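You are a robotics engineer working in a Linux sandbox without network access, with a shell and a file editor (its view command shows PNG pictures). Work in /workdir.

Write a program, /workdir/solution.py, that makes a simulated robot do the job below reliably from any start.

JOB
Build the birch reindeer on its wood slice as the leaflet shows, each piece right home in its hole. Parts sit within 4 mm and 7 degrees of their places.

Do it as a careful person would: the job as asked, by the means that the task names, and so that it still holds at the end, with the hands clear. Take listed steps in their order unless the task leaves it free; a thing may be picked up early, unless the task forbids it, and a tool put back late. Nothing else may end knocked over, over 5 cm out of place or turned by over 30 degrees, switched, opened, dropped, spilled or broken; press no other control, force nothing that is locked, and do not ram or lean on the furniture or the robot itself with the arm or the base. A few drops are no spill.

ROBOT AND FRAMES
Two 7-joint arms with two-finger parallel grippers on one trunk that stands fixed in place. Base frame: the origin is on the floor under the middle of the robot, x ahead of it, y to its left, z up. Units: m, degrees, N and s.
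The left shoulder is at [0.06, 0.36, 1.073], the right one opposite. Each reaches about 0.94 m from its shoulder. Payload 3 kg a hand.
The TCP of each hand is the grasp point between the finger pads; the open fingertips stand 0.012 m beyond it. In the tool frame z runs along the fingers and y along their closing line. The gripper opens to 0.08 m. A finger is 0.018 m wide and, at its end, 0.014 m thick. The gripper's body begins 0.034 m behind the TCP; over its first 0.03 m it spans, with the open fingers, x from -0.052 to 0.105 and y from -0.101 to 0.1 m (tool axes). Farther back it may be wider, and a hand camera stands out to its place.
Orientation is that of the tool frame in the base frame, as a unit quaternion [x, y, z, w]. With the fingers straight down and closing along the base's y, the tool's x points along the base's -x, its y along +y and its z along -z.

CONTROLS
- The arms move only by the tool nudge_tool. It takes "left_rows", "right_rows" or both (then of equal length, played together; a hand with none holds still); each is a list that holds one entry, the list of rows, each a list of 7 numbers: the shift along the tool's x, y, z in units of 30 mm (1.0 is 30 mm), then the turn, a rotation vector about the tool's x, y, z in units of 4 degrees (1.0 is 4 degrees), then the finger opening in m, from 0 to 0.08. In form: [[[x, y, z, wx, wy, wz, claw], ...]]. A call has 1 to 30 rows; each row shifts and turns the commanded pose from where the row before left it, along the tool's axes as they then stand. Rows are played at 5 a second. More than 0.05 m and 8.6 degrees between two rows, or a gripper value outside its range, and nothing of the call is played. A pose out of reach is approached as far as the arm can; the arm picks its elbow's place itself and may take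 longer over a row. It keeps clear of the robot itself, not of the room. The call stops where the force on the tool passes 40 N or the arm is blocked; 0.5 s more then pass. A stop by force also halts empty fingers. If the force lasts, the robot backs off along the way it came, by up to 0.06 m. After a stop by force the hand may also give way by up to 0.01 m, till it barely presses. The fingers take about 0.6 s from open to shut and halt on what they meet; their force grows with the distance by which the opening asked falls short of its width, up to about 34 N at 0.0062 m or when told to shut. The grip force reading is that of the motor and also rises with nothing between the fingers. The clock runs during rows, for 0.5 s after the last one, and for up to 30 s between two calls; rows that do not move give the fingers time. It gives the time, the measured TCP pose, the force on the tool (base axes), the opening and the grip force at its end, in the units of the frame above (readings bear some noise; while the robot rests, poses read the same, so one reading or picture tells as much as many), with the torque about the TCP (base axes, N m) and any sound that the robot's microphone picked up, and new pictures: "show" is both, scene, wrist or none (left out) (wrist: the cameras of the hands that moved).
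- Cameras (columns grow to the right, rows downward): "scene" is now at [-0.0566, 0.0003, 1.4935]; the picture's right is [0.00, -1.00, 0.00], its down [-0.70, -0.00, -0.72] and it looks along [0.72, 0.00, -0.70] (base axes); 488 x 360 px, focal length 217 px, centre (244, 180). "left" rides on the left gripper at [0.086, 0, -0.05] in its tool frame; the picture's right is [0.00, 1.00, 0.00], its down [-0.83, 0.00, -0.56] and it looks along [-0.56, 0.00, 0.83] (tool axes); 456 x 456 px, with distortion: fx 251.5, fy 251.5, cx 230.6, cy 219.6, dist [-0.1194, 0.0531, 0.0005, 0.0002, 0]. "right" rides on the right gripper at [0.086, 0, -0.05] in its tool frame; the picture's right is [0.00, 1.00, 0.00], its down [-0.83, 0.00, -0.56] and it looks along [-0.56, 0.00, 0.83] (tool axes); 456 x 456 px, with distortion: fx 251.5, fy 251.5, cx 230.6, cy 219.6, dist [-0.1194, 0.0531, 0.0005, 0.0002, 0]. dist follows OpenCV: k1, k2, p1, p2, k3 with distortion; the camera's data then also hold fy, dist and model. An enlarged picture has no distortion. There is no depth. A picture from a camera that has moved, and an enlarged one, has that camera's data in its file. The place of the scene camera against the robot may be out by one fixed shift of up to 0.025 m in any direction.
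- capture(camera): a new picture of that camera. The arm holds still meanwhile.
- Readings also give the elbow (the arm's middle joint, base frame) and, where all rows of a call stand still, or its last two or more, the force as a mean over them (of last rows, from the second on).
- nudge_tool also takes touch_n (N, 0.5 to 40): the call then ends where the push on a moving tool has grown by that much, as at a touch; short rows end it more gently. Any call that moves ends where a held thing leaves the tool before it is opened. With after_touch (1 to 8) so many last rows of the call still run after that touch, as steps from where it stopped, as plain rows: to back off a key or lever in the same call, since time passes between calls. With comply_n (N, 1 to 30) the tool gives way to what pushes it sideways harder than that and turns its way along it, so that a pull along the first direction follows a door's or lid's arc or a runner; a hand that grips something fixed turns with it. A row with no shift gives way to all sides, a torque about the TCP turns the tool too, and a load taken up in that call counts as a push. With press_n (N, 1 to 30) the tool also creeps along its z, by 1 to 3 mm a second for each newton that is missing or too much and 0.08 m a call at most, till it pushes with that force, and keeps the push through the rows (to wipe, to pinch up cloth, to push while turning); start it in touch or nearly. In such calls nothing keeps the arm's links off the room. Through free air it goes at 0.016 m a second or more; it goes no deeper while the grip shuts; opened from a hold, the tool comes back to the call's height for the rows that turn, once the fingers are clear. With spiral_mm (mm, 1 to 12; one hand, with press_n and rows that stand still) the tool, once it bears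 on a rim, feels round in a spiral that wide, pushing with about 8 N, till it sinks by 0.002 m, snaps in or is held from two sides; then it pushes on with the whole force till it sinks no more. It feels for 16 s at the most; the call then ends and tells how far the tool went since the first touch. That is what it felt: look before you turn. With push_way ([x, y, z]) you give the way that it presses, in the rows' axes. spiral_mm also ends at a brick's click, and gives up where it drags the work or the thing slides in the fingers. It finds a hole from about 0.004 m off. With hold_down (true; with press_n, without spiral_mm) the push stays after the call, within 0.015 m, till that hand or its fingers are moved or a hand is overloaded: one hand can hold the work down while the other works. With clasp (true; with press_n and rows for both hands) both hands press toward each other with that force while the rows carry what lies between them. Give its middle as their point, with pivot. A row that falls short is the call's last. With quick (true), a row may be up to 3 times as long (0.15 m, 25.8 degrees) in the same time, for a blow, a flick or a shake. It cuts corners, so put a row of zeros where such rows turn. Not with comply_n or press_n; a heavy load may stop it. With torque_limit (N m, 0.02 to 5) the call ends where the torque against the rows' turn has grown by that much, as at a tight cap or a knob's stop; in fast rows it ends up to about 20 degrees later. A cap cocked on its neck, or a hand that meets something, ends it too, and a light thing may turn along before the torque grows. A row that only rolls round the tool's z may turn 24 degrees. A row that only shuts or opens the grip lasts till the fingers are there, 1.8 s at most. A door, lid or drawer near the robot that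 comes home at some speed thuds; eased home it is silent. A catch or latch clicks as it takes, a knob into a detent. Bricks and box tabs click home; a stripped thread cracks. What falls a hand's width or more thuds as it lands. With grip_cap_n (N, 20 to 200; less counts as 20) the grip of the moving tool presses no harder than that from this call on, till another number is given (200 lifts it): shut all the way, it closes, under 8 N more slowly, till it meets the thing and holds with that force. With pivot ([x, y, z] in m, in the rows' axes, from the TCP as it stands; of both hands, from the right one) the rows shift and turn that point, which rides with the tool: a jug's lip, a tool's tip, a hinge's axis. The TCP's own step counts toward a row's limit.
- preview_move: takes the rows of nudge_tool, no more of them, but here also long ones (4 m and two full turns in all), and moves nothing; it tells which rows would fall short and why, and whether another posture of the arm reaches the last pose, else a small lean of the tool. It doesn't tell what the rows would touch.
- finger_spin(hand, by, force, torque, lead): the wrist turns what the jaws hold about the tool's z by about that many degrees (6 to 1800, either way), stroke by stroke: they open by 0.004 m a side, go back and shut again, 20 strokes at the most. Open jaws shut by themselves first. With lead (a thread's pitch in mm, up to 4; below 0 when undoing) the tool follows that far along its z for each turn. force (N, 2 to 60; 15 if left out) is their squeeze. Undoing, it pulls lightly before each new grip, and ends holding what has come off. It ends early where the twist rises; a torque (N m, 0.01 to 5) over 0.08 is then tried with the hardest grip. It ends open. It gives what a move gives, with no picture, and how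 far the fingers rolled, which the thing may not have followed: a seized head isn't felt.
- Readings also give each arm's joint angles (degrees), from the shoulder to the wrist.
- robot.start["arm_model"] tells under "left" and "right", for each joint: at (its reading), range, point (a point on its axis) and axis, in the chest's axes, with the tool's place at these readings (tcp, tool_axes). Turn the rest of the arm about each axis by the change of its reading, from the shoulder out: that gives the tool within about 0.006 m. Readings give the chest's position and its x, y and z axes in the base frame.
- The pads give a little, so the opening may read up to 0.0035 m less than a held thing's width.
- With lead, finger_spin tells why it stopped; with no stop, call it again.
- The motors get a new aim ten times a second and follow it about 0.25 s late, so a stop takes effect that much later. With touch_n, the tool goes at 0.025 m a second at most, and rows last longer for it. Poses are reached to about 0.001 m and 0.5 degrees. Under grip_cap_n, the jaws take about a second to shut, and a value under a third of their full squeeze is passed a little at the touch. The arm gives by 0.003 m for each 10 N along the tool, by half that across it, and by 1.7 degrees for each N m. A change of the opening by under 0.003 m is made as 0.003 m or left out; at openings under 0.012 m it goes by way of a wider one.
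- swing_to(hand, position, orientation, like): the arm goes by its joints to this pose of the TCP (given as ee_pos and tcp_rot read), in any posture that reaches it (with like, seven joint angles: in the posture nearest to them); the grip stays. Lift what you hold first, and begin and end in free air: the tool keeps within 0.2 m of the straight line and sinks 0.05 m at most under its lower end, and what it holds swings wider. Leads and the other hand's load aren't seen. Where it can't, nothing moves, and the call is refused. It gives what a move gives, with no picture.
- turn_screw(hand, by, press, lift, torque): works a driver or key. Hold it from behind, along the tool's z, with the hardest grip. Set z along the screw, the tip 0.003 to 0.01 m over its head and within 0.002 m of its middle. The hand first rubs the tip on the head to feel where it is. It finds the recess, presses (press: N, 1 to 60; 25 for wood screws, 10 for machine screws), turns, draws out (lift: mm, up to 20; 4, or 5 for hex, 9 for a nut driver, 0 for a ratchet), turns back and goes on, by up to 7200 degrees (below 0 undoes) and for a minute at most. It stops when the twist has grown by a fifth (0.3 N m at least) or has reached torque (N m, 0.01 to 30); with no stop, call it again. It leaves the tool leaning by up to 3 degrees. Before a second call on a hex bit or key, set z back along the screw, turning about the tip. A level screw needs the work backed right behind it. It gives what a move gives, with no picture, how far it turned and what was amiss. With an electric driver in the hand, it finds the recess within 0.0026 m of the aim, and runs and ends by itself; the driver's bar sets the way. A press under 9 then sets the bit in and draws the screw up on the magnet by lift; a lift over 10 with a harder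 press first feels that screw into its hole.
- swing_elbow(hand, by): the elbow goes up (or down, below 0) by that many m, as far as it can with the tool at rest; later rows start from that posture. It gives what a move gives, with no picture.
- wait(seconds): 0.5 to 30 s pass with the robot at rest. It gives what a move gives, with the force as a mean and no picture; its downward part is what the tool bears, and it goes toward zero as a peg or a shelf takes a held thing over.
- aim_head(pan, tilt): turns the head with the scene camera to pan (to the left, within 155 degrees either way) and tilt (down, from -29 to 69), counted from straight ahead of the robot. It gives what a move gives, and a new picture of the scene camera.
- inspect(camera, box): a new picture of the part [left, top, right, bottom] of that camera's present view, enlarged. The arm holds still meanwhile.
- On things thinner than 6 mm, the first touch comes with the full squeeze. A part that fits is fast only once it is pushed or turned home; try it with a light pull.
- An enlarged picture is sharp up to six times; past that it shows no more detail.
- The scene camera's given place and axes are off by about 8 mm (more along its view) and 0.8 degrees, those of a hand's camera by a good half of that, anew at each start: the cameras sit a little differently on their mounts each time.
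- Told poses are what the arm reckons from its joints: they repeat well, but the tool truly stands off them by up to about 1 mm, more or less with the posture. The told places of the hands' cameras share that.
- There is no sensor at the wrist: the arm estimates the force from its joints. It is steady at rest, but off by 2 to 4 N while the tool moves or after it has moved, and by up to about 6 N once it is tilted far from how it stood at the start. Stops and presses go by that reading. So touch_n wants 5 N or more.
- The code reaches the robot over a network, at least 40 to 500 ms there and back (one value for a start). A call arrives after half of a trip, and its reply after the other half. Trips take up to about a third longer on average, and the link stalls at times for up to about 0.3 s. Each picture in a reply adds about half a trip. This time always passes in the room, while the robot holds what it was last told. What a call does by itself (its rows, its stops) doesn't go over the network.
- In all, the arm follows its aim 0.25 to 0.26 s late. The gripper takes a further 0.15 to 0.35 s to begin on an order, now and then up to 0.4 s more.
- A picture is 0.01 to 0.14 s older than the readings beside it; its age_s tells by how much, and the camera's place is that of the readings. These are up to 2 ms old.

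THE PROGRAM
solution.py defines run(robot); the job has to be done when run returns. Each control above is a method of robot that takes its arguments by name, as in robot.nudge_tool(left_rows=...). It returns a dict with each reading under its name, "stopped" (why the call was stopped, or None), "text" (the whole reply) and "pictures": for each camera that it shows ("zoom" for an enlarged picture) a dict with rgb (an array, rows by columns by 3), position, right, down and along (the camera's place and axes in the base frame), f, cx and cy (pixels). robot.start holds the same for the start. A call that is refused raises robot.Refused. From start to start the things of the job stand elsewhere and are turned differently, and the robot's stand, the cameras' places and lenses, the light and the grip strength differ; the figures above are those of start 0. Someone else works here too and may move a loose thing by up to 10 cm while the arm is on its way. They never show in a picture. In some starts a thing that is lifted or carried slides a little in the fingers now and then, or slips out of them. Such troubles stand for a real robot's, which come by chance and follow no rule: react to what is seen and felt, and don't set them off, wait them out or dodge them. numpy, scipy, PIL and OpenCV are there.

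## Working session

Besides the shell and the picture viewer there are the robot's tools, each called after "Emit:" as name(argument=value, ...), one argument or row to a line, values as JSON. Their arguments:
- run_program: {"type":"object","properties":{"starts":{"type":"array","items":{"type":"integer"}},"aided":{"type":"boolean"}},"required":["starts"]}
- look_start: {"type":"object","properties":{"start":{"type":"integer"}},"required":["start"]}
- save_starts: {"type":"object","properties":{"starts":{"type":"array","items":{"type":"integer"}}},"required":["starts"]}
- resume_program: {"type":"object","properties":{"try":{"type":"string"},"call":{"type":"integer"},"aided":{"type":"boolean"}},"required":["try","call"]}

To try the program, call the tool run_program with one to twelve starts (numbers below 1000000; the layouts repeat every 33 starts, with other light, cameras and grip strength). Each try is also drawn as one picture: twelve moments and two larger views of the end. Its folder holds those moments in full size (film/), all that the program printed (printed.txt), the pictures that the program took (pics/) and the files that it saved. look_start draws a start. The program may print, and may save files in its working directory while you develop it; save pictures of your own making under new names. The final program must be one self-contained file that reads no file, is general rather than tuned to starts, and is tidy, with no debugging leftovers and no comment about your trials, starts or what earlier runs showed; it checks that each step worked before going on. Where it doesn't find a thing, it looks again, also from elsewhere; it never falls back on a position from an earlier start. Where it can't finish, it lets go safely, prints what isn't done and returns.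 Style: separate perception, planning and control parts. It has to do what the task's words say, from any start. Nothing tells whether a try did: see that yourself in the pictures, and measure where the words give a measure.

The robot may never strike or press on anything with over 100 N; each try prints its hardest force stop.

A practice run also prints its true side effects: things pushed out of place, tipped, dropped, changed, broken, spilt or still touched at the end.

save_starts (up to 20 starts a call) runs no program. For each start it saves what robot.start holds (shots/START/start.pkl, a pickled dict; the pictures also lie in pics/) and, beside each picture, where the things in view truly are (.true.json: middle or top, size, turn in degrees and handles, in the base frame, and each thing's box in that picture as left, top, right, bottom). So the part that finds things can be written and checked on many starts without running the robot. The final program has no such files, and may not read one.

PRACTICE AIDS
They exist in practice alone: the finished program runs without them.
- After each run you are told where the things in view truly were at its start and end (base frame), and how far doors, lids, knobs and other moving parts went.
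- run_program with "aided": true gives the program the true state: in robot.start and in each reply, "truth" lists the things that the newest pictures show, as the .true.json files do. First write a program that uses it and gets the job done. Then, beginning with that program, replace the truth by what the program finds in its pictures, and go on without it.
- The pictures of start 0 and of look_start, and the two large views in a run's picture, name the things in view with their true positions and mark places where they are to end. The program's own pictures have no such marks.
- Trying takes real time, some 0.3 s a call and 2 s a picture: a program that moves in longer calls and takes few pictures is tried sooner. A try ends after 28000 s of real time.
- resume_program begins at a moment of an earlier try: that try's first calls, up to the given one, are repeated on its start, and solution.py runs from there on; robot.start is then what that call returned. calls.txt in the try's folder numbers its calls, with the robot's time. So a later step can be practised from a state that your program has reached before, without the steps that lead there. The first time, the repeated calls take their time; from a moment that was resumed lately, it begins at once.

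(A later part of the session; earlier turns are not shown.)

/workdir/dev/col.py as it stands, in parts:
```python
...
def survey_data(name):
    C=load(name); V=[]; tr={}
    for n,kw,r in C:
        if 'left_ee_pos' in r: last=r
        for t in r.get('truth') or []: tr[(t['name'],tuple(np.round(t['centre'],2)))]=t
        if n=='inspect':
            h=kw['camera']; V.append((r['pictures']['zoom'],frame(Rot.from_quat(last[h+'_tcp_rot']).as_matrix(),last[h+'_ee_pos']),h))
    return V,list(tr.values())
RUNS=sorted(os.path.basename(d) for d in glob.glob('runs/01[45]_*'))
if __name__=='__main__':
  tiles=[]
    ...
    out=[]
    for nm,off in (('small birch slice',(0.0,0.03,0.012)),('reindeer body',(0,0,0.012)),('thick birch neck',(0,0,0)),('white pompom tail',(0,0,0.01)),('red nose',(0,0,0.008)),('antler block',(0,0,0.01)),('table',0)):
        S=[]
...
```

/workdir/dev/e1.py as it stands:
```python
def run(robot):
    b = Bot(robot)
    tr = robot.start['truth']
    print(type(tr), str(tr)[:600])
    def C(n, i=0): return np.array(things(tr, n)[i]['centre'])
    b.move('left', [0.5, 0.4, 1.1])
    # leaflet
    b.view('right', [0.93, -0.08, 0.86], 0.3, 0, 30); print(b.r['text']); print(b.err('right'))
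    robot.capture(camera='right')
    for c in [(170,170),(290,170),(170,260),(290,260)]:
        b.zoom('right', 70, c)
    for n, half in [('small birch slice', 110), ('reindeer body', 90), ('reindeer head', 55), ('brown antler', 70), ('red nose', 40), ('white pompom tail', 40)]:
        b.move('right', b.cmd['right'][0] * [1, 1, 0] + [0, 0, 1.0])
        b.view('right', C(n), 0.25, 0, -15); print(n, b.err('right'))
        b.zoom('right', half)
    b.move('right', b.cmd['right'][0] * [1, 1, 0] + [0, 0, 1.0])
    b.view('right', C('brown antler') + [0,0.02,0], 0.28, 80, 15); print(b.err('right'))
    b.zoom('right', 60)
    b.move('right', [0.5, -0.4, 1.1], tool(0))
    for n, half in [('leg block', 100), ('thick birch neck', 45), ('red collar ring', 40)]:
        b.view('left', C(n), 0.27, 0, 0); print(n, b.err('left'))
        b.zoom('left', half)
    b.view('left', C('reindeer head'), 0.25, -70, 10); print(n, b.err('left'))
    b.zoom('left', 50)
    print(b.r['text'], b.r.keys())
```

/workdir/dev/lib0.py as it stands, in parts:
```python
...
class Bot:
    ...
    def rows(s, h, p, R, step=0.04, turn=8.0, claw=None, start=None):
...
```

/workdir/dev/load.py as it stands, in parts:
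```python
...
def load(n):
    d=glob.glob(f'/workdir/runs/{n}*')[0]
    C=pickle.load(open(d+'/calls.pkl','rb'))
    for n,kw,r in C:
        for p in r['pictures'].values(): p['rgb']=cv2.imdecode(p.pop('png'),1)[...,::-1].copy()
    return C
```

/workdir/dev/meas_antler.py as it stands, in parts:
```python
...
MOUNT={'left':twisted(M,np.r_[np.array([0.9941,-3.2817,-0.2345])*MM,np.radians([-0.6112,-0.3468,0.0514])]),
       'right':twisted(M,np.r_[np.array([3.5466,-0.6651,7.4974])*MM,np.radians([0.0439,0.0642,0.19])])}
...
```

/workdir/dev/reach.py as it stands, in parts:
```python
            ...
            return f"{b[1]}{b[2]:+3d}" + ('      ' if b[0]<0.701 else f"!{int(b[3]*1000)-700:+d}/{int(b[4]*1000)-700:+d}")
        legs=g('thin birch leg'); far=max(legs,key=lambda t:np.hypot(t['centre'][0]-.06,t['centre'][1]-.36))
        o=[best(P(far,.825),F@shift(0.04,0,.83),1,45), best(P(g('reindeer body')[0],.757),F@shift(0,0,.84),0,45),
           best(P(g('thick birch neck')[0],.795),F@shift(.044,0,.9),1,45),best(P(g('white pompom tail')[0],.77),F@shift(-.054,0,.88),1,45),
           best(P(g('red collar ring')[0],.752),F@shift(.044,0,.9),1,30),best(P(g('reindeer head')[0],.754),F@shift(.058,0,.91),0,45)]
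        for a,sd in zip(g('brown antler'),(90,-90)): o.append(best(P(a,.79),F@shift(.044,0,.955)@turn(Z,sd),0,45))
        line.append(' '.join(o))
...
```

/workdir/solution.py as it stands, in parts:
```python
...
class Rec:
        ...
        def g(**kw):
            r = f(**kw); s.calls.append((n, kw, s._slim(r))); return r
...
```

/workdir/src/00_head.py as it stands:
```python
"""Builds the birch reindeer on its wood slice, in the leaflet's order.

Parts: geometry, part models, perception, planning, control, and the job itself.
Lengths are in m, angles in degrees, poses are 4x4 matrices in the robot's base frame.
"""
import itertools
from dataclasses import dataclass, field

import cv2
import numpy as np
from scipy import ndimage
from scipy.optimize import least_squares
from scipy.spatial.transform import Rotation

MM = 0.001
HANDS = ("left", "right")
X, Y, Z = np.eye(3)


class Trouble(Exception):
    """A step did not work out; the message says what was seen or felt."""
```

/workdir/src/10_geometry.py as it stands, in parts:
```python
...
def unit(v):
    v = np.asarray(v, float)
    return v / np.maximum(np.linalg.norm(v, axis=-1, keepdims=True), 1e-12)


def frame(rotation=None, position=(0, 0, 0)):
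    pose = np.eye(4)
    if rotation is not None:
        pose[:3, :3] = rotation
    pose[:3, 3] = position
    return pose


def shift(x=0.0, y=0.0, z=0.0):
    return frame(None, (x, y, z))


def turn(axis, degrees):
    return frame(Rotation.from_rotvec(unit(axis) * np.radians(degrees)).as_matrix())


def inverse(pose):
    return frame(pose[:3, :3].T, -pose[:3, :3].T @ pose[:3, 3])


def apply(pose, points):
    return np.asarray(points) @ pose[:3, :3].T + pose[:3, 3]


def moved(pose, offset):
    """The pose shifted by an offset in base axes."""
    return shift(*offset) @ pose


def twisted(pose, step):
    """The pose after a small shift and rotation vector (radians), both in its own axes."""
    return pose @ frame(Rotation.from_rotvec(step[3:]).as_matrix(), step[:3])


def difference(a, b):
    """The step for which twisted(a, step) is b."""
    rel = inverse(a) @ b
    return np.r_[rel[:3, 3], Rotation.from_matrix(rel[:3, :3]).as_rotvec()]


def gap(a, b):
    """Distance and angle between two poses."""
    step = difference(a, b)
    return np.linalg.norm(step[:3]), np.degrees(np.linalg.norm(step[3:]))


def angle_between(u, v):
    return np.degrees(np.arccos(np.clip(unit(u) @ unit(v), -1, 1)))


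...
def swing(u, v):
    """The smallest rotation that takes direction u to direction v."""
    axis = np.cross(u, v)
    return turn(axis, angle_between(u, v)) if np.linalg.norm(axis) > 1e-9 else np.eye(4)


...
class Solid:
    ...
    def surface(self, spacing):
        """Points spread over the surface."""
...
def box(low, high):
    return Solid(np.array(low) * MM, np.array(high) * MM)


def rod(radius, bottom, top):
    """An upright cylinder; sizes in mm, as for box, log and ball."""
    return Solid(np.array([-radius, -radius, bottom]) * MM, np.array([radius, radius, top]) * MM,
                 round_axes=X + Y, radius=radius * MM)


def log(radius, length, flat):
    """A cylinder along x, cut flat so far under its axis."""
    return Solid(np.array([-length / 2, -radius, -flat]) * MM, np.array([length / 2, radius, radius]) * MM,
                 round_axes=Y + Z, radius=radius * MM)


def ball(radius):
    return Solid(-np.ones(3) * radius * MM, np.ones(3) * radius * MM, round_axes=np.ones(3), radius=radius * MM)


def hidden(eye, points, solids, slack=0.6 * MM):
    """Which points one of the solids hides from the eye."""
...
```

View /workdir/pics/m1.png

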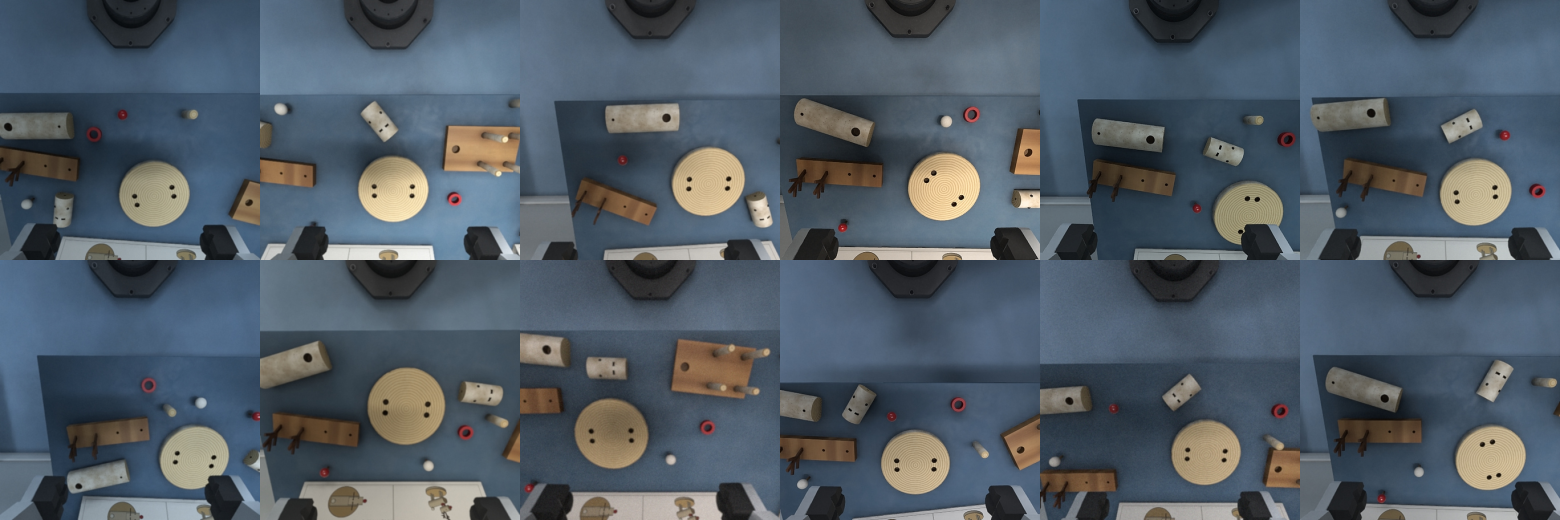

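```bash
cd /workdir && cat > src/20_models.py <<'E'


# ======================================================================================
# Models of the kit and of the gripper (sizes in mm)
#
# A part's z points out of the hole that it sits in, and a log's x the way the reindeer faces.
# An edge is an array of samples: a point, the tangent there, and the way to its dark side, if any.
# ======================================================================================

PALE, WOOD, RED, DARK, NOT_TABLE = range(5)
DOWN = frame(np.diag([-1.0, 1.0, -1.0]))
SPINS = [turn(Z, a) for a in range(0, 360, 15)]
LEG_HOLES = [(42, 11), (42, -11), (-42, 11), (-42, -11)]


def at_mm(x=0.0, y=0.0, z=0.0):
    return shift(x * MM, y * MM, z * MM)


def circle(centre, radius, axis=Z, count=36, dark=False):
    u = unit(np.cross(axis, Y if abs(axis[1]) < 0.9 else X))
    t = np.linspace(0, 2 * np.pi, count, endpoint=False)[:, None]
    out = np.cos(t) * u + np.sin(t) * np.cross(axis, u)
    return np.stack([(np.array(centre) + radius * out) * MM, np.cross(axis, out), -out * dark], 1)


def segment(a, b, count, dark=(0, 0, 0)):
    a, b = np.array(a, float), np.array(b, float)
    points = a + (np.arange(count)[:, None] + 0.7) / (count + 0.4) * (b - a)
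    return np.stack([points * MM, np.tile(unit(b - a), (count, 1)), np.tile(dark, (count, 1))], 1)


def slot(x, y, length, width):
    middle = np.array([x, y, 0])
    corners = [middle + (i * width / 2, j * length / 2, 0) for i, j in ((1, 1), (-1, 1), (-1, -1), (1, -1))]
    return np.concatenate([segment(a, b, 5, unit(middle - (a + b) / 2))
                           for a, b in zip(corners, corners[1:] + corners[:1])])


def draped(edge, radius):
    """An edge drawn in plan, laid onto the top of a log of this radius."""
    y = edge[:, 0, 1]
    z = np.sqrt((radius * MM) ** 2 - y ** 2)
    edge[:, 0, 2] = z
    edge[:, 1:, 2] = -edge[:, 1:, 1] * (y / z)[:, None]
    return edge


def placed_edge(pose, edge):
    edge = edge @ pose[:3, :3].T
    edge[:, 0] += pose[:3, 3]
    return edge


def log_edges(radius, length, flat):
    half = np.sqrt(radius ** 2 - flat ** 2)
    edges = []
    for s in (1, -1):
        end = circle((s * length / 2, 0, 0), radius, X, 48)
        edges += [end[end[:, 0, 2] > -flat * MM],
                  segment((s * length / 2, -half, -flat), (s * length / 2, half, -flat), 12),
                  segment((-length / 2, s * half, -flat), (length / 2, s * half, -flat), 16)]
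    return edges


def box_edges(solid, spacing=2.0):
    corners = np.array(list(itertools.product(*zip(solid.low, solid.high))))
    return [segment(apply(solid.pose, a) / MM, apply(solid.pose, b) / MM, int(np.linalg.norm(b - a) / MM / spacing) + 1)
            for a, b in itertools.combinations(corners, 2) if np.count_nonzero(a != b) == 1]


def silhouette(solid, eye):
    """The edge along which the eye's rays graze a round solid."""
    across, r = solid.local(eye) / MM * solid.round_axes, solid.radius / MM
    distance = max(np.linalg.norm(across), r * 1.01)
    centre, spread = unit(across) * r * r / distance, r * np.sqrt(1 - (r / distance) ** 2)
    if solid.round_axes.all():
        return placed_edge(solid.pose, circle(centre, spread, unit(across), 48))
    axis = 1 - solid.round_axes
    side = spread * np.cross(axis, unit(across))
    a, b = axis * solid.low / MM + centre, axis * solid.high / MM + centre
    count = int(np.clip(np.linalg.norm(b - a) / 1.2, 12, 36))
    edge = np.concatenate([segment(a + s * side, b + s * side, count) for s in (1, -1)])
    return placed_edge(solid.pose, edge[(edge[:, 0] >= solid.low - 1e-6).all(1)])


@dataclass(eq=False)
class Grip:
    """Where the tool stands in a part's frame, how wide the part is there, and how much it is disliked."""
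    pose: np.ndarray
    width: float
    cost: float


def grips_at(points, width, tilts, both_ways=True, roll=0, cost=0.0):
    """Grips that close along the part's y (turned by roll about x), tilted about that line."""
    return [Grip(turn(X, roll) @ at_mm(x, 0, z) @ turn(Y, sign * tilt) @ turn(Z, way) @ DOWN, width * MM,
                 cost + extra + 0.012 * tilt)
            for x, z, extra in points for tilt in tilts for sign in ((1, -1) if tilt % 180 else (1,))
            for way in ((0, 180) if both_ways else (0,))]


@dataclass(eq=False)
class Kind:
    """All that is known beforehand about one kind of thing."""
    name: str
    colour: int
    solids: list
    rests: list                                       # poses on a table at z = 0, the usual one first
    edges: list = field(default_factory=list)
    rounded: list = field(default_factory=list)       # solids whose silhouette shows
    spots: list = field(default_factory=list)         # dark marks
    spins: bool = False                               # it is the same all round its z
    twins: list = field(default_factory=list)         # other turns that leave it the same
    grips: list = field(default_factory=list)
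    entry: float = 0.0                                # how far it travels from its hole's mouth to home
    count: int = 1

    def __post_init__(self):
        self.points = np.concatenate([s.surface(4 * MM) for s in self.solids])
        self.size = np.linalg.norm(self.points, axis=1).max()
        self.symmetries = np.array([twin @ spin for twin in [np.eye(4)] + self.twins
                                    for spin in (SPINS if self.spins else SPINS[:1])])

    def distance(self, points):
        return np.min([s.distance(points) for s in self.solids], 0)

    def outline(self, pose, eye):
        """The edges that can be seen from the eye, in the part's own frame."""
        eye = apply(inverse(pose), eye)
        edge = np.concatenate(self.edges + [silhouette(s, eye) for s in self.rounded])
        return edge[(self.distance(edge[:, 0]) > -0.25 * MM) & ~hidden(eye, edge[:, 0], self.solids)]


def peg_kind(name, radius, length, standing, entry, count):
    half = length / 2
    shank = rod(radius, 2 - half, half - 2)
    return Kind(name, PALE, [shank, rod(radius - 2, -half, half)],
                [at_mm(z=standing + half), at_mm(z=radius) @ turn(Y, 90)],
                [circle((0, 0, s * z), r, count=24) for s in (1, -1) for z, r in ((half, radius - 2), (half - 2, radius))],
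                [shank], spins=True, twins=[turn(Y, 180)], entry=entry * MM, count=count,
                grips=grips_at([(0, half - 11, 0), (0, half - 4, 0.3)], 2 * radius, range(0, 91, 15), False))


def log_kind(name, radius, length, flat, features, spots, entry, knobs=()):
    trunk, half = log(radius, length, flat), length / 2
    places = [(f * (half - 14), rise, 1.2 * abs(f) + 0.04 * rise) for f in np.linspace(-1, 1, 7) for rise in (0, 5)]
    grips = grips_at(places, 2 * radius, (0, 10, 20, 30, 45, 60))
    grips += grips_at([(s * (half - 14), 0, 2) for s in (1, -1)], 2 * radius, (90, 135, 180))
    return Kind(name, PALE, [trunk, *knobs],
                [at_mm(z=flat), at_mm(z=radius) @ turn(X, 180), at_mm(z=half) @ turn(Y, 90), at_mm(z=half) @ turn(Y, -90)],
                log_edges(radius, length, flat) + features, [trunk, *knobs], spots, grips=grips, entry=entry * MM)


def pin_kind(name, colour, radius, length):
    head, shank = ball(radius), rod(2.5, 2 - length, 0)
    lean = np.degrees(np.arcsin((radius - 2.4) / (length - 2)))
    return Kind(name, colour, [head, shank, rod(1.3, -length, 0)],
                [at_mm(z=length), at_mm(z=radius) @ turn(Y, 90 - lean)],
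                [circle((0, 0, -length), 1.25, count=12), circle((0, 0, 2 - length), 2.5, count=12)], [head, shank],
                spins=True, entry=(length - radius) * MM,
                grips=grips_at([(0, 0, 0)], 2 * radius, range(0, 91, 10), False))


def antler_kind():
    def bar(a, b, width):
        along = np.array([b[0] - a[0], 0, b[1] - a[1]])
        return box((-width / 2, -2, 0), (width / 2, 2, np.linalg.norm(along))).at(at_mm(a[0], 0, a[1]) @ swing(Z, along))

    solids = [box((-4, -2, -14), (4, 2, 0)), box((-2.7, -0.9, -16), (2.7, 0.9, -13)), bar((0, 0), (22.2, 54.6), 6.9),
              bar((7.5, 16.3), (33.3, 23.8), 5.5), bar((14.5, 34.2), (37.7, 41.9), 5.5), bar((8.3, 24), (1.8, 49.1), 5.5)]
    grips = grips_at([(8, 28, 0), (13, 36, 0.2), (18, 46, 0.6), (4, 40, 0.8), (28, 40, 1.0)], 4, (0, 15, 30, 45, 60))
    grips += grips_at([(0, -8, 1.5)], 4, (120, 150, 180))
    grips += [Grip(at_mm(z=-8) @ turn(Z, side) @ g.pose, g.width, g.cost)
              for side in (90, -90) for g in grips_at([(0, 0, 2)], 8, (60, 90, 120))]
    grips += [Grip(g.pose @ at_mm(z=-11.2), g.width, g.cost) for g in grips if g.width > 4 * MM]
    return Kind("antler", DARK, solids, [at_mm(z=20.5), at_mm(z=2) @ turn(X, 90), at_mm(z=2) @ turn(X, -90)],
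                [edge for s in solids for edge in box_edges(s)], grips=grips, entry=16 * MM, count=2)


SLICE = Kind("slice", PALE, [rod(78, -24, 0)], [at_mm(z=24)],
             [circle((0, 0, 0), 78, count=60)] + [circle((x, y, 0), 6.2, count=24, dark=True) for x, y in LEG_HOLES],
             spots=[(x, y, 0) for x, y in LEG_HOLES])
LEG = peg_kind("leg", 6, 85, standing=6, entry=14, count=4)
NECK = peg_kind("neck", 8, 60, standing=0, entry=18, count=1)
BODY = log_kind("body", 26, 135, 17,
                [draped(circle((44, 0, 0), 8.15, dark=True), 26), draped(circle((-54, 0, 0), 2.65, count=20, dark=True), 26)]
                + [circle((x, y, -17), 6.2, count=12, dark=True) for x, y in LEG_HOLES],
                [(44, 0, 26), (-54, 0, 26)], entry=12)
HEAD = log_kind("head", 20, 72, 14,
                [draped(slot(-14, y, 8.4, 4.4), 20) for y in (7.5, -7.5)]
                + [circle((36, 0, 0), 2.65, X, 20, dark=True), circle((-14, 0, -14), 8.15, dark=True)],
                [(-14, 6, 19), (-14, -6, 19), (12, 14, 15), (12, -14, 15), (-14, 0, -14)], entry=14,
                knobs=[ball(3).at(at_mm(12, y, 13.4)) for y in (13.4, -13.4)])
COLLAR = Kind("collar", RED, [rod(15, -7, 7)], [at_mm(z=7), at_mm(z=15) @ turn(Y, 90)],
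              [circle((0, 0, z), r) for z in (7, -7) for r in (15, 9)], [rod(15, -7, 7)],
              spins=True, twins=[turn(Y, 180)], entry=42 * MM,
              grips=grips_at([(0, 7, 0), (0, 9, 0.2)], 30, (0, 15, 30, 45), False) + grips_at([(0, 0, 1)], 30, (45, 90), False))
TAIL = pin_kind("tail", PALE, 11, 29.5)
NOSE = pin_kind("nose", RED, 10, 26.5)
ANTLER = antler_kind()
LEG_BLOCK = Kind("leg block", WOOD, [box((-75, -47.5, -20), (75, 47.5, 0))], [at_mm(z=20)])
ANTLER_BLOCK = Kind("antler block", WOOD, [box((-25, -88, -20), (25, 88, 0))], [at_mm(z=20)])
KINDS = [SLICE, LEG_BLOCK, ANTLER_BLOCK, BODY, HEAD, LEG, NECK, TAIL, COLLAR, NOSE, ANTLER]


@dataclass(eq=False)
class Thing:
    kind: Kind
    pose: np.ndarray

    @property
    def position(self):
        return self.pose[:3, 3]

    @property
    def solids(self):
        return [s.at(self.pose) for s in self.kind.solids]

    @property
    def points(self):
        return apply(self.pose, self.kind.points)


FULLY_OPEN = 0.08
FINGERTIP = 12.4 * MM
PALM = [box((-20, -101, -60), (20, 101, -34)), box((-31, -101, -115), (31, 101, -58)),
        box((-52, -35, -90), (-28, 35, -45)), rod(48, -200, -100), box((-40, -40, -165), (88, 40, -115))]
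CAMERA_HOUSING = [box((73, -14, -85), (108, 14, -49)), box((20, -14, -100), (90, 14, -62))]
CAMERA_MOUNT = frame(np.array([[0, -0.8271, -0.5621], [1, 0, 0], [0, -0.5621, 0.8271]]), (0.086, 0, -0.05))


def finger_solids(opening):
    """The fingers in the tool frame; the pad's far corners are cut off."""
    w = opening / MM / 2
    finger = [box((-9, w, -10), (9, w + 14, 9.6)), box((-6.6, w, -10), (6.6, w + 14, FINGERTIP / MM)),
              box((-10.5, w + 4, -36), (10.5, w + 27, -20)), box((-10, w + 3, -20), (10, w + 20, -9))]
    return finger + [s.at(turn(Z, 180)) for s in finger]


def gripper_solids(opening):
    return finger_solids(opening) + PALM + CAMERA_HOUSING
E
cat > src/30_perception.py <<'E'


# ======================================================================================
# Perception
# ======================================================================================

@dataclass(eq=False)
class View:
    """An undistorted picture from a hand's camera, and how that hand stood."""
    image: np.ndarray
    focal: float
    centre: np.ndarray
    hand: str
    tool: np.ndarray
    opening: float
    mount: np.ndarray

    @property
    def camera(self):
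        return self.tool @ self.mount

    @property
    def eye(self):
        return self.camera[:3, 3]

    @property
    def hand_solids(self):
        return [s.at(self.tool) for s in finger_solids(self.opening) + PALM[:1]]

    def project(self, points):
        """Pixels and depths of points."""
        p = apply(inverse(self.camera), points)
        depth = np.maximum(p[..., 2], 1e-3)
        return p[..., :2] / depth[..., None] * self.focal + self.centre, depth

    def inside(self, pixels, margin=0):
        return ((pixels >= margin) & (pixels < np.array(self.image.shape[1::-1]) - 1 - margin)).all(-1)

    def covered(self, solids, margin):
        """The pixels that show these solids, or lie within a margin of them."""
        mask = np.zeros(self.image.shape[:2], np.uint8)
        for solid in solids:
            pixels, depth = self.project(solid.surface(10 * MM))
            if (depth > 0.01).any():
                cv2.fillConvexPoly(mask, cv2.convexHull(pixels[depth > 0.01].astype(np.int32)), 1)
        return cv2.dilate(mask, np.ones((2 * margin + 1,) * 2, np.uint8)) > 0


# ---------- the whole table, by colour ----------

def ramp(values, low, high):
    return np.clip((values - low) / (high - low), 0, 1)


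def colour_shares(image):
    """How far each pixel is of each colour class, judged against the table, which is the bluest thing."""
    logs = np.log(cv2.GaussianBlur(image, (0, 0), 0.7) + 4)
    warmth, redness = logs[..., 0] - logs[..., 2], 0.5 * (logs[..., 0] + logs[..., 2]) - logs[..., 1]
    warmth = warmth - np.median(warmth[warmth < np.percentile(warmth, 5) + 0.2])
    light = logs.mean(-1)
    dip = cv2.morphologyEx(light, cv2.MORPH_BLACKHAT, cv2.getStructuringElement(cv2.MORPH_ELLIPSE, (27, 27)))
    solid, red, brown = ramp(warmth, 0.16, 0.32), ramp(redness, 0.15, 0.35), ramp(warmth, 0.8, 0.95)
    dark = ramp(dip, 0.2, 0.5) * ramp(warmth, 0.1, 0.25) * (1 - red)
    return np.stack([solid * (1 - brown) * (1 - red), brown * (1 - red), red * solid, dark, solid])


def spread(points, count):
    """An even selection of so many points."""
    return points[np.linspace(0, len(points) - 1, min(count, len(points))).astype(int)]


class Template:
    """Points at which a thing in a given rest shows its colour, lacks it, and has dark marks."""

    def __init__(self, kind, rest):
        self.kind, self.rest = kind, rest
        low, high = apply(rest, kind.points).min(0), apply(rest, kind.points).max(0)
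        world = np.random.default_rng(0).uniform(low - 7 * MM, high + 7 * MM, (60000, 3))
        world = world[world[:, 2] > (21 * MM if kind.count > 1 and rest is kind.rests[0] else 2 * MM)]
        local = apply(inverse(rest), world)
        depth = kind.distance(local)
        coloured = kind.solids[:1] if kind in (NOSE, TAIL) else kind.solids
        core = np.min([s.distance(local) for s in coloured], 0)
        inside = (core < -1.2 * MM) & (core > -7 * MM)
        outside = (depth > 2.5 * MM) & (depth < 6 * MM)
        if kind is COLLAR:
            radial = np.hypot(local[:, 0], local[:, 1])
            inside, outside = inside & (radial > 10 * MM), outside | (radial < 5 * MM)
            outside &= (radial < 5 * MM) | (radial > 17.5 * MM)
        else:
            outside &= ~hidden(apply(inverse(rest), 9 * Z), local - rest[2, :3], kind.solids) | (depth < 0)
        self.inside, self.outside = spread(local[inside], 80), spread(local[outside], 80)
        spots = np.array(kind.spots).reshape(-1, 3) * MM
        self.spots = spots[apply(rest, spots)[:, 2] > high[2] - 8 * MM]
        plan = apply(rest, local[inside])
        self.anchor = plan[np.linalg.norm(plan - plan.mean(0), axis=1).argmin()] if kind is ANTLER else rest[:3, 3]
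        self.round = kind.spins and abs(rest[2, 2]) > 0.99
        self.half_width = (high - low)[:2].min() / 2 if kind is not ANTLER else 2.5 * MM


class Survey:
    """What a set of wide views shows of the table."""

    def __init__(self, views, table):
        self.views, self.table = views, table
        self.shares = [colour_shares(v.image) for v in views]
        self.blind = [v.covered(v.hand_solids, 12) for v in views]
        self.random = np.random.default_rng(0)

    def sample(self, points, colour, blind=None):
        """The mean and the least share of a colour over the views that show each point; nan where none does."""
        total, count, least = np.zeros((3,) + points.shape[:-1], np.float32)
        least += 1
        for view, shares, mask in zip(self.views, self.shares, blind or self.blind):
            pixels, _ = view.project(points)
            seen = view.inside(pixels)
            u, v = (pixels[seen] + 0.5).astype(int).T
            seen[seen] = shown = ~mask[v, u]
            share = shares[colour][v[shown], u[shown]]
            total[seen] += share
            count[seen] += 1
            least[seen] = np.minimum(least[seen], share)
        return np.where(count > 0, total / np.maximum(count, 1), np.nan), np.where(count > 0, least, np.nan)

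    def grid(self, spacing, height):
        (x0, x1), (y0, y1) = WORKSPACE
        return np.stack(np.meshgrid(np.arange(x0, x1, spacing), np.arange(y0, y1, spacing), self.table + height,
                                    indexing="ij"), -1)[:, :, 0]

    def score(self, template, poses):
        """How well a thing at each of these poses agrees with the views, from 0 to a little over 1."""
        def at(points):
            return points @ poses[:, :3, :3].transpose(0, 2, 1) + poses[:, None, :3, 3]

        colour = template.kind.colour
        inside = np.nan_to_num(self.sample(at(template.inside), colour)[0], nan=0.3).mean(1)
        outside = np.nan_to_num(self.sample(at(template.outside), colour)[1], nan=0.5).mean(1)
        score = inside * (1 - outside)
        if len(template.spots):
            score *= 0.8 + 0.3 * np.nan_to_num(self.sample(at(template.spots), DARK)[0]).mean(1)
        return score

    def seeds(self, template, level):
        """Poses worth a try: the middles of patches of the right colour and breadth, at all headings."""
        spacing = 2 * MM if template.half_width < 16 * MM else 4 * MM
        grid = self.grid(spacing, level + template.anchor[2])
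        patch = self.sample(grid, template.kind.colour)[0] > 0.6
        if template.kind is not ANTLER:
            holes, count = ndimage.label(~patch)
            small = ndimage.sum_labels(~patch, holes, np.arange(count + 1)) * spacing ** 2 < 900 * MM ** 2
            patch |= small[holes]
        breadth = ndimage.distance_transform_edt(patch) * spacing
        ridge = breadth >= ndimage.maximum_filter(breadth, 3) - 0.3 * spacing
        places = grid[ridge & (breadth > 0.5 * template.half_width) & (breadth < 1.4 * template.half_width + 5 * MM)]
        headings = [0] if template.round else range(0, 360, 12)
        poses = np.array([turn(Z, a) @ moved(template.rest, -template.anchor) for a in headings])
        poses = np.repeat(poses[None], len(places), 0)
        poses[..., :3, 3] += places[:, None]
        return poses.reshape(-1, 4, 4)

    def polish(self, template, pose, free):
        """Climbs to the best score near a pose; a free thing may also rise and lean."""
        reach = np.array([3 * MM, 3 * MM, 4 * MM * free, 0.15 * free, 0.15 * free, 0.12 * (not template.round)])
        for scale in (1, 1, 0.7, 0.5, 0.3, 0.2) * (1 + free):
            steps = self.random.normal(size=(40, 6)) * reach * scale
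            steps[0] = 0
            poses = nudged(pose, steps)
            scores = self.score(template, poses)
            pose = poses[scores.argmax()]
        return scores.max(), pose

    def candidates(self, template, level=0.0, free=False):
        poses = self.seeds(template, level)
        found = []
        if len(poses):
            scores = self.score(template, poses)
            while len(found) < 2 * template.kind.count + 3 and scores.max() > 0.2:
                best = poses[scores.argmax()]
                found.append((*self.polish(template, best, free), template))
                near = np.linalg.norm(poses[:, :3, 3] - best[:3, 3], axis=1) < 14 * MM
                scores[near & (poses[:, :3, 0] @ best[:3, 0] > 0.5)] = 0
        return found

    def find(self, wanted, known):
        """Looks for so many things of each kind, in their usual rests first; they may not overlap known ones."""
        things = []

        def missing(kind):
            return wanted[kind] - sum(t.kind is kind for t in things)

        def accept(found, least):
            for score, pose, template in sorted(found, key=lambda f: -f[0]):
                core = apply(pose, template.inside)
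                overlap = max([np.mean(t.kind.distance(apply(inverse(t.pose), core)) < 0) for t in known + things] + [0])
                if score > least and missing(template.kind) and overlap < 0.2:
                    things.append(Thing(template.kind, pose))

        usual = [c for kind in wanted if missing(kind) for c in self.candidates(template_of(kind, 0))]
        accept(usual, 0.62)
        fallen = [(score - 0.05, pose, template) for kind in wanted if missing(kind) and kind.grips
                  for rest in range(len(kind.rests)) for level in (0, 21 * MM)
                  for score, pose, template in self.candidates(template_of(kind, rest), level, True)]
        accept(usual + fallen, 0.3)
        return things

    def clutter(self, things):
        """Points over all else that stands on the table, as high as the views leave room for it."""
        solids = [s for t in things for s in t.solids]
        blind = [mask | v.covered(solids, 5) for v, mask in zip(self.views, self.blind)]
        grid = self.grid(6 * MM, 0)
        standing = ndimage.binary_opening(self.sample(grid + 6 * MM * Z, NOT_TABLE, blind)[1] > 0.4, np.ones((2, 2)))
        points = [np.zeros((0, 3))]
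        for height in np.arange(0.01, TALLEST, 0.01):
            rim = standing & ~ndimage.binary_erosion(standing)
            under = standing.copy()
            standing[standing] = ~(self.sample(grid[standing] + height * Z, NOT_TABLE, blind)[1] < 0.4)
            points.append(grid[rim | (under & ~standing)] + height * Z)
        return np.concatenate(points + [grid[standing][::3] + TALLEST * Z])


@functools.cache
def template_of(kind, rest):
    return Template(kind, kind.rests[rest])
E
python - <<'E'
s=open('/workdir/src/00_head.py').read()
s=s.replace("import itertools\n","import functools\nimport itertools\n").replace('''X, Y, Z = np.eye(3)
''','''X, Y, Z = np.eye(3)
WORKSPACE = ((0.46, 1.02), (-0.52, 0.64))   # the stretch of x and y that the hands can work on
TABLE_GUESS = 0.74                          # the table's height, till it is measured
TALLEST = 0.275                             # the leaflets' height
''')
open('/workdir/src/00_head.py','w').write(s)
s=open('/workdir/src/10_geometry.py').read()
s=s.replace('''def difference(a, b):''','''def nudged(pose, steps, axes=np.eye(3)):
    """The pose after each of many small shifts and turns about its origin, given in other axes."""
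    poses = np.tile(pose, (len(steps), 1, 1))
    poses[:, :3, :3] = Rotation.from_rotvec(steps[:, 3:] @ axes.T).as_matrix() @ pose[:3, :3]
    poses[:, :3, 3] += steps[:, :3] @ axes.T
    return poses


def difference(a, b):''')
open('/workdir/src/10_geometry.py','w').write(s)
E
cat > build.sh <<'E'
#!/bin/bash
cd /workdir; cat src/*.py > prog.py; cp prog.py solution.py
if [ "$1" = dev ]; then cat dev/rec2.py >> solution.py; fi
python -c "import ast;ast.parse(open('/workdir/solution.py').read())"
E
chmod +x build.sh; cat src/*.py > prog.py
cat > dev/tsurvey.py <<'E'
import sys,time; sys.path.insert(0,'dev'); sys.path.insert(0,'.')
from col import survey_data,RUNS,MOUNT
from prog import *
import prog
NAMES={'small birch slice':SLICE,'thin birch leg':LEG,'reindeer body':BODY,'thick birch neck':NECK,'red collar ring':COLLAR,'reindeer head':HEAD,'brown antler':ANTLER,'red nose':NOSE,'white pompom tail':TAIL,'antler block':ANTLER_BLOCK,'leg block':LEG_BLOCK}
def mkview(p,T,h,mount,opening=0.08): return View(p['rgb'].astype('f4'),p['f'],np.array([p['cx'],p['cy']])-0.5,h,T,opening,mount)
def true_things(tr):
    out=[]
    for t in tr:
        k=NAMES.get(t['name'])
        if k is None: continue
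        P=shift(*t['centre'][:2],0.74)@turn(Z,t['yaw']+(0 if k is ANTLER else 180))@k.rests[0]
        if k is ANTLER: P=P@at_mm(-16.8)
        if not any(o.kind is k and np.linalg.norm(o.position-P[:3,3])<0.01 for o in out): out.append(Thing(k,P))
    return out
def pseudo_calibrate(V,TT):
    # mounts from truth, by maximising template scores
    mounts={}
    for h in HANDS:
        vs=[mkview(p,T,hh,CAMERA_MOUNT) for p,T,hh in V if hh==h]; S=Survey(vs,0.74)
        S.shares=[np.stack([cv2.GaussianBlur(c,(0,0),2) for c in s]) for s in S.shares]
        pts={}
        for t in TT:
            if t.kind is ANTLER: continue
            tp=template_of(t.kind,0); pts.setdefault(t.kind.colour,[[],[]]); pts[t.kind.colour][0].append(apply(t.pose,tp.inside)); pts[t.kind.colour][1].append(apply(t.pose,tp.outside))
        pts={c:[np.concatenate(a) for a in v] for c,v in pts.items()}
        def f(x):
            for v in vs: v.mount=twisted(CAMERA_MOUNT,x*[.004,.004,.004,.008,.008,.008])
            return -sum(np.nansum(S.sample(a,c)[0]-0.5)-np.nansum(S.sample(b,c)[0]-0.5) for c,(a,b) in pts.items())
        rng=np.random.default_rng(0); x=np.zeros(6); b=f(x)
        for i in range(500):
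            y=x+rng.normal(size=6)*0.6*(1-i/520)**2; v=f(y)
            if v<b: x,b=y,v
        f(x); mounts[h]=vs[0].mount
    return mounts
if __name__=='__main__':
  import pickle,os
  MO=pickle.load(open('dev/mounts.pkl','rb')) if os.path.exists('dev/mounts.pkl') else {}
  for name in (RUNS if len(sys.argv)<2 else [r for r in RUNS if r[-2:] in sys.argv[1:]]):
    V,tr=survey_data(name); TT=true_things(tr)
    if name not in MO: MO[name]=pseudo_calibrate(V,TT); pickle.dump(MO,open('dev/mounts.pkl','wb'))
    t0=time.time(); S=Survey([mkview(p,T,h,MO[name][h]) for p,T,h in V],0.74)
    F=S.find({k:k.count for k in KINDS},[]); t1=time.time(); cl=S.clutter(F); t2=time.time()
    o=[]
    for t in TT:
        c=[f for f in F if f.kind is t.kind]
        if not c: o.append(t.kind.name+' MISSING'); continue
        f=min(c,key=lambda f:np.linalg.norm(f.position-t.position)); d,a=gap(f.pose,t.pose)
        if t.kind.spins: a=angle_between(f.pose[:3,2],Z)
        if t.kind in(SLICE,LEG_BLOCK,ANTLER_BLOCK): a=min(a,180-a)
        sc=S.score(template_of(t.kind,0),f.pose[None])[0]
        if d>0.003 or a>5 or sc<0.66: o.append(f"{t.kind.name} {d*1000:.1f}/{a:.0f} s{sc:.2f}")
    print(name[4:],f"{t1-t0:.1f}s {t2-t1:.1f}s",len(cl),' | '.join(o))
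E
python dev/tsurvey.py 33 37 59
```

```text
start33 7.4s 0.1s 16493 slice MISSING
start37 6.3s 0.1s 13135 slice MISSING | leg 4.0/0 s0.71 | antler block 4.8/1 s0.86
start59 8.2s 0.1s 15184 slice MISSING | antler block 6.4/1 s0.90/workdir/prog.py:570: RuntimeWarning: Mean of empty slice.
  outside = np.nan_to_num(self.sample(at(template.outside), colour)[1], nan=0.5).mean(1)
numpy/_core/_methods.py:136: RuntimeWarning: invalid value encountered in divide
  ret = um.true_divide(
```

```bash
cd /workdir && sed -i 's/outside &= ~hidden(apply(inverse(rest), 9 \* Z), local - rest\[2, :3\], kind.solids) | (depth < 0)/outside \&= ~hidden(apply(inverse(rest), 900 * Z), local - rest[2, :3], kind.solids)/' src/30_perception.py && cat src/*.py > prog.py && rm dev/mounts.pkl && python dev/tsurvey.py 2>&1 | tail -20
```

```text
start33 7.5s 0.1s 15714 
start34 6.7s 0.1s 14674 leg block 3.7/2 s0.66
start37 5.6s 0.1s 12486 leg 56.0/0 s0.92
start38 5.5s 0.1s 13789 antler 3.3/1 s0.90 | antler block 3.1/3 s0.77 | leg block 27.5/2 s0.53
start42 5.2s 0.1s 10656 
start46 5.1s 0.1s 13751 
start49 4.7s 0.1s 11428 
start53 5.0s 0.1s 15314 leg block 3.2/0 s0.82
start59 6.0s 0.1s 14512 
start60 4.5s 0.1s 11471 
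start61 5.0s 0.1s 13202 
start62 4.5s 0.1s 12954 leg block 25.2/1 s0.62
```

```bash
cd /workdir && cat > dev/vsurvey.py <<'E'
from tsurvey import *
import pickle
MO=pickle.load(open('dev/mounts.pkl','rb')); rows=[]
for a in sys.argv[1:]:
    s,k=a.split(':'); name=[r for r in RUNS if r[-2:]==s][0]; V,tr=survey_data(name)
    S=Survey([mkview(p,T,h,MO[name][h]) for p,T,h in V],0.74); k=int(k); sh=S.shares[k]
    cl=np.clip(sh[PALE][...,None]*[200,200,200]+sh[WOOD][...,None]*[200,120,0]+sh[RED][...,None]*[255,0,0],0,255); cl=cl*(1-sh[DARK][...,None])+sh[DARK][...,None]*[0,255,0]; cl[S.blind[k]]=[0,0,120]
    rows.append(np.vstack([V[k][0]['rgb'],cl.astype('u1')]))
cv2.imwrite('pics/m1.png',cv2.resize(np.hstack(rows),None,fx=0.8,fy=0.8,interpolation=cv2.INTER_AREA)[...,::-1])
E
python dev/vsurvey.py 38:2 62:2 37:5 59:3
```

```text
(no output)
```

View /workdir/pics/m1.png

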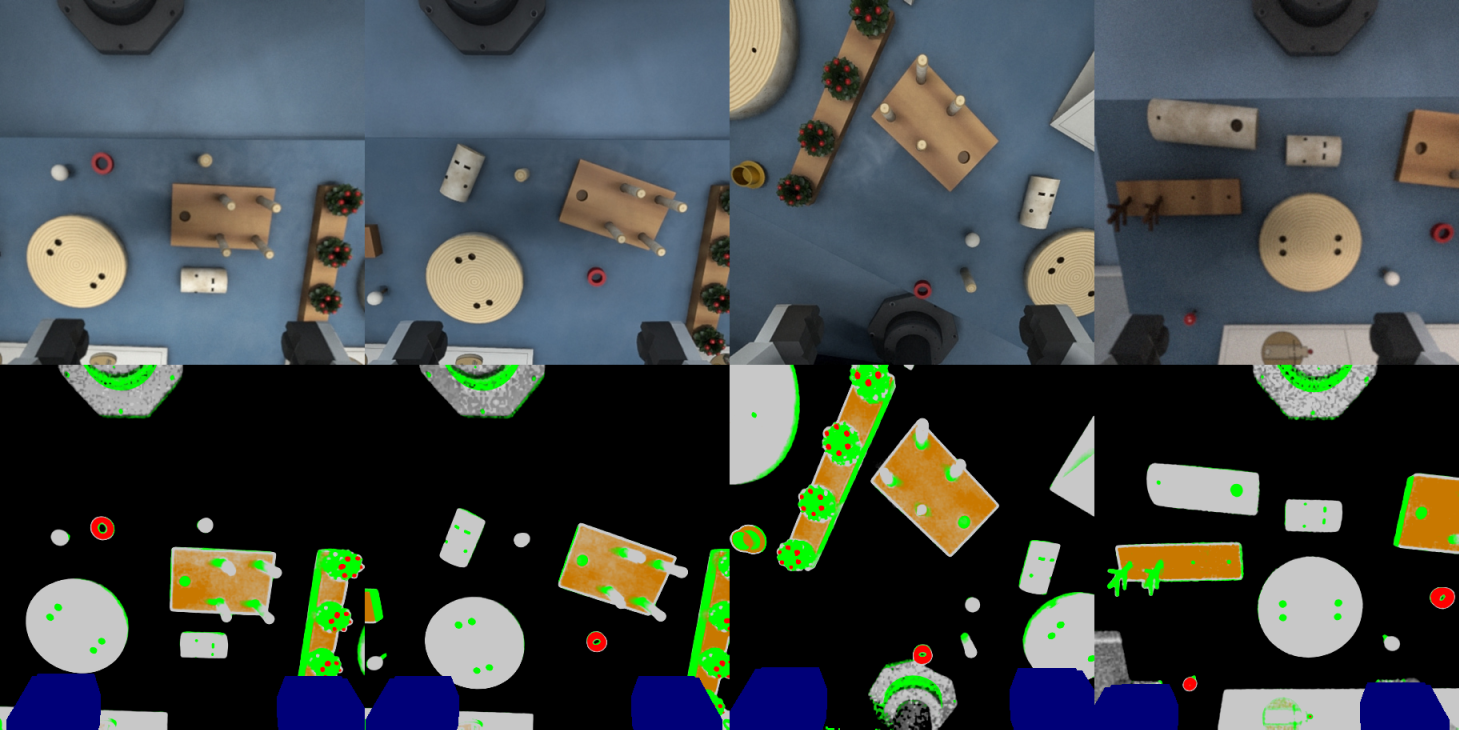

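```bash
cd /workdir && python - <<'E'
s=open('src/20_models.py').read()
s=s.replace('Kind("slice", PALE,','Kind("slice", NOT_TABLE,').replace('Kind("leg block", WOOD,','Kind("leg block", NOT_TABLE,').replace('Kind("antler block", WOOD,','Kind("antler block", NOT_TABLE,')
s=s.replace("PALE, WOOD, RED, DARK, NOT_TABLE = range(5)","PALE, RED, DARK, NOT_TABLE = range(4)")
open('src/20_models.py','w').write(s)
s=open('src/30_perception.py').read()
s=s.replace("ramp(warmth, 0.8, 0.95)","ramp(warmth, 0.76, 0.9)").replace("(1 - red), brown * (1 - red), red * solid","(1 - red), red * solid")
open('src/30_perception.py','w').write(s)
E
cat src/*.py > prog.py; cat > dev/t2.py <<'E'
from tsurvey import *
import pickle
MO=pickle.load(open('dev/mounts.pkl','rb'))
for name in RUNS:
    V,tr=survey_data(name); TT=true_things(tr)
    S=Survey([mkview(p,T,h,MO[name][h]) for p,T,h in V],0.74)
    o=[]
    for k in KINDS:
        c=sorted(S.candidates(template_of(k,0)),key=lambda c:-c[0]); good=[];bad=[]
        for sc,P,_ in c:
            d=min([np.linalg.norm(P[:3,3]-t.position) for t in TT if t.kind is k]+[9])
            flip=k in(BODY,HEAD) and d<0.01 and min(gap(P,t.pose)[1] for t in TT if t.kind is k)>60
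            (good if d<0.006 and not flip else bad).append(sc)
        o.append(f"{k.name[:5]} {(good+[0]*4)[k.count-1]:.2f}/{max(bad+[0]):.2f}")
    print(name[-2:],' '.join(o))
E
python dev/t2.py;  python dev/tsurvey.py
```

```text
33 slice 1.10/0.60 leg b 1.00/0.64 antle 1.00/0.90 body 1.08/0.88 head 1.06/0.82 leg 0.92/0.88 neck 1.00/0.73 tail 1.00/0.97 colla 1.00/0.00 nose 0.98/0.69 antle 0.92/0.80
34 slice 1.10/0.62 leg b 1.00/0.69 antle 1.00/0.91 body 1.08/0.90 head 1.02/0.78 leg 0.91/0.84 neck 1.00/0.79 tail 1.00/0.97 colla 0.96/0.00 nose 0.98/0.58 antle 0.86/0.78
37 slice 1.10/0.62 leg b 0.98/0.84 antle 1.00/0.91 body 1.05/0.92 head 1.01/0.82 leg 0.76/0.82 neck 0.99/0.78 tail 1.00/0.97 colla 1.00/0.00 nose 0.97/0.00 antle 0.90/0.79
38 slice 1.10/0.61 leg b 1.00/0.67 antle 0.00/0.91 body 1.06/0.95 head 0.91/0.80 leg 0.88/0.80 neck 0.99/0.79 tail 1.00/0.97 colla 1.00/0.00 nose 0.96/0.74 antle 0.89/0.80
42 slice 1.09/0.61 leg b 1.00/0.71 antle 1.00/0.90 body 1.10/0.93 head 1.09/0.83 leg 0.98/0.84 neck 0.99/0.90 tail 1.00/0.98 colla 1.00/0.00 nose 0.96/0.66 antle 0.91/0.81
46 slice 1.10/0.00 leg b 1.00/0.78 antle 1.00/0.92 body 1.08/0.96 head 1.05/0.82 leg 0.96/0.80 neck 1.00/0.85 tail 1.00/0.97 colla 0.97/0.00 nose 0.97/0.62 antle 0.87/0.81
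49 slice 1.10/0.60 leg b 1.00/0.76 antle 1.00/0.90 body 1.00/0.88 head 0.99/0.80 leg 0.94/0.81 neck 0.99/0.82 tail 1.00/0.96 colla 1.00/0.00 nose 0.95/0.70 antle 0.82/0.73
53 slice 1.10/0.59 leg b 1.00/0.80 antle 1.00/0.89 body 1.06/0.92 head 1.05/0.77 leg 0.97/0.83 neck 1.00/0.82 tail 1.00/0.97 colla 0.99/0.40 nose 0.98/0.74 antle 0.89/0.77
59 slice 1.10/0.64 leg b 1.00/0.78 antle 0.99/0.90 body 0.98/0.89 head 0.98/0.79 leg 0.88/0.89 neck 0.99/0.78 tail 1.00/0.97 colla 1.00/0.00 nose 0.98/0.68 antle 0.84/0.75
60 slice 1.10/0.00 leg b 1.00/0.00 antle 1.00/0.91 body 1.10/0.93 head 1.08/0.84 leg 0.94/0.82 neck 1.00/0.79 tail 0.99/0.96 colla 1.00/0.00 nose 0.98/0.66 antle 0.90/0.78
61 slice 1.10/0.60 leg b 0.98/0.69 antle 0.96/0.89 body 1.09/0.91 head 1.09/0.83 leg 0.96/0.82 neck 1.00/0.83 tail 1.00/0.98 colla 1.00/0.00 nose 0.98/0.67 antle 0.87/0.78
62 slice 1.10/0.63 leg b 1.00/0.77 antle 1.00/0.93 body 1.07/0.95 head 1.06/0.81 leg 0.95/0.82 neck 1.00/0.84 tail 1.00/0.97 colla 1.00/0.00 nose 0.96/0.69 antle 0.89/0.79
start33 6.4s 0.1s 15714 
start34 6.0s 0.1s 14674 
start37 5.9s 0.1s 12486 leg 55.9/0 s0.95
start38 7.0s 0.1s 13705 antler block 617.3/87 s0.91
start42 6.9s 0.1s 10656 
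start46 7.3s 0.1s 13751 
start49 7.0s 0.1s 11428 
start53 7.1s 0.1s 15314 
start59 9.1s 0.1s 14512 
start60 5.9s 0.1s 11471 
start61 6.6s 0.1s 13202 
start62 6.3s 0.1s 12847 
```

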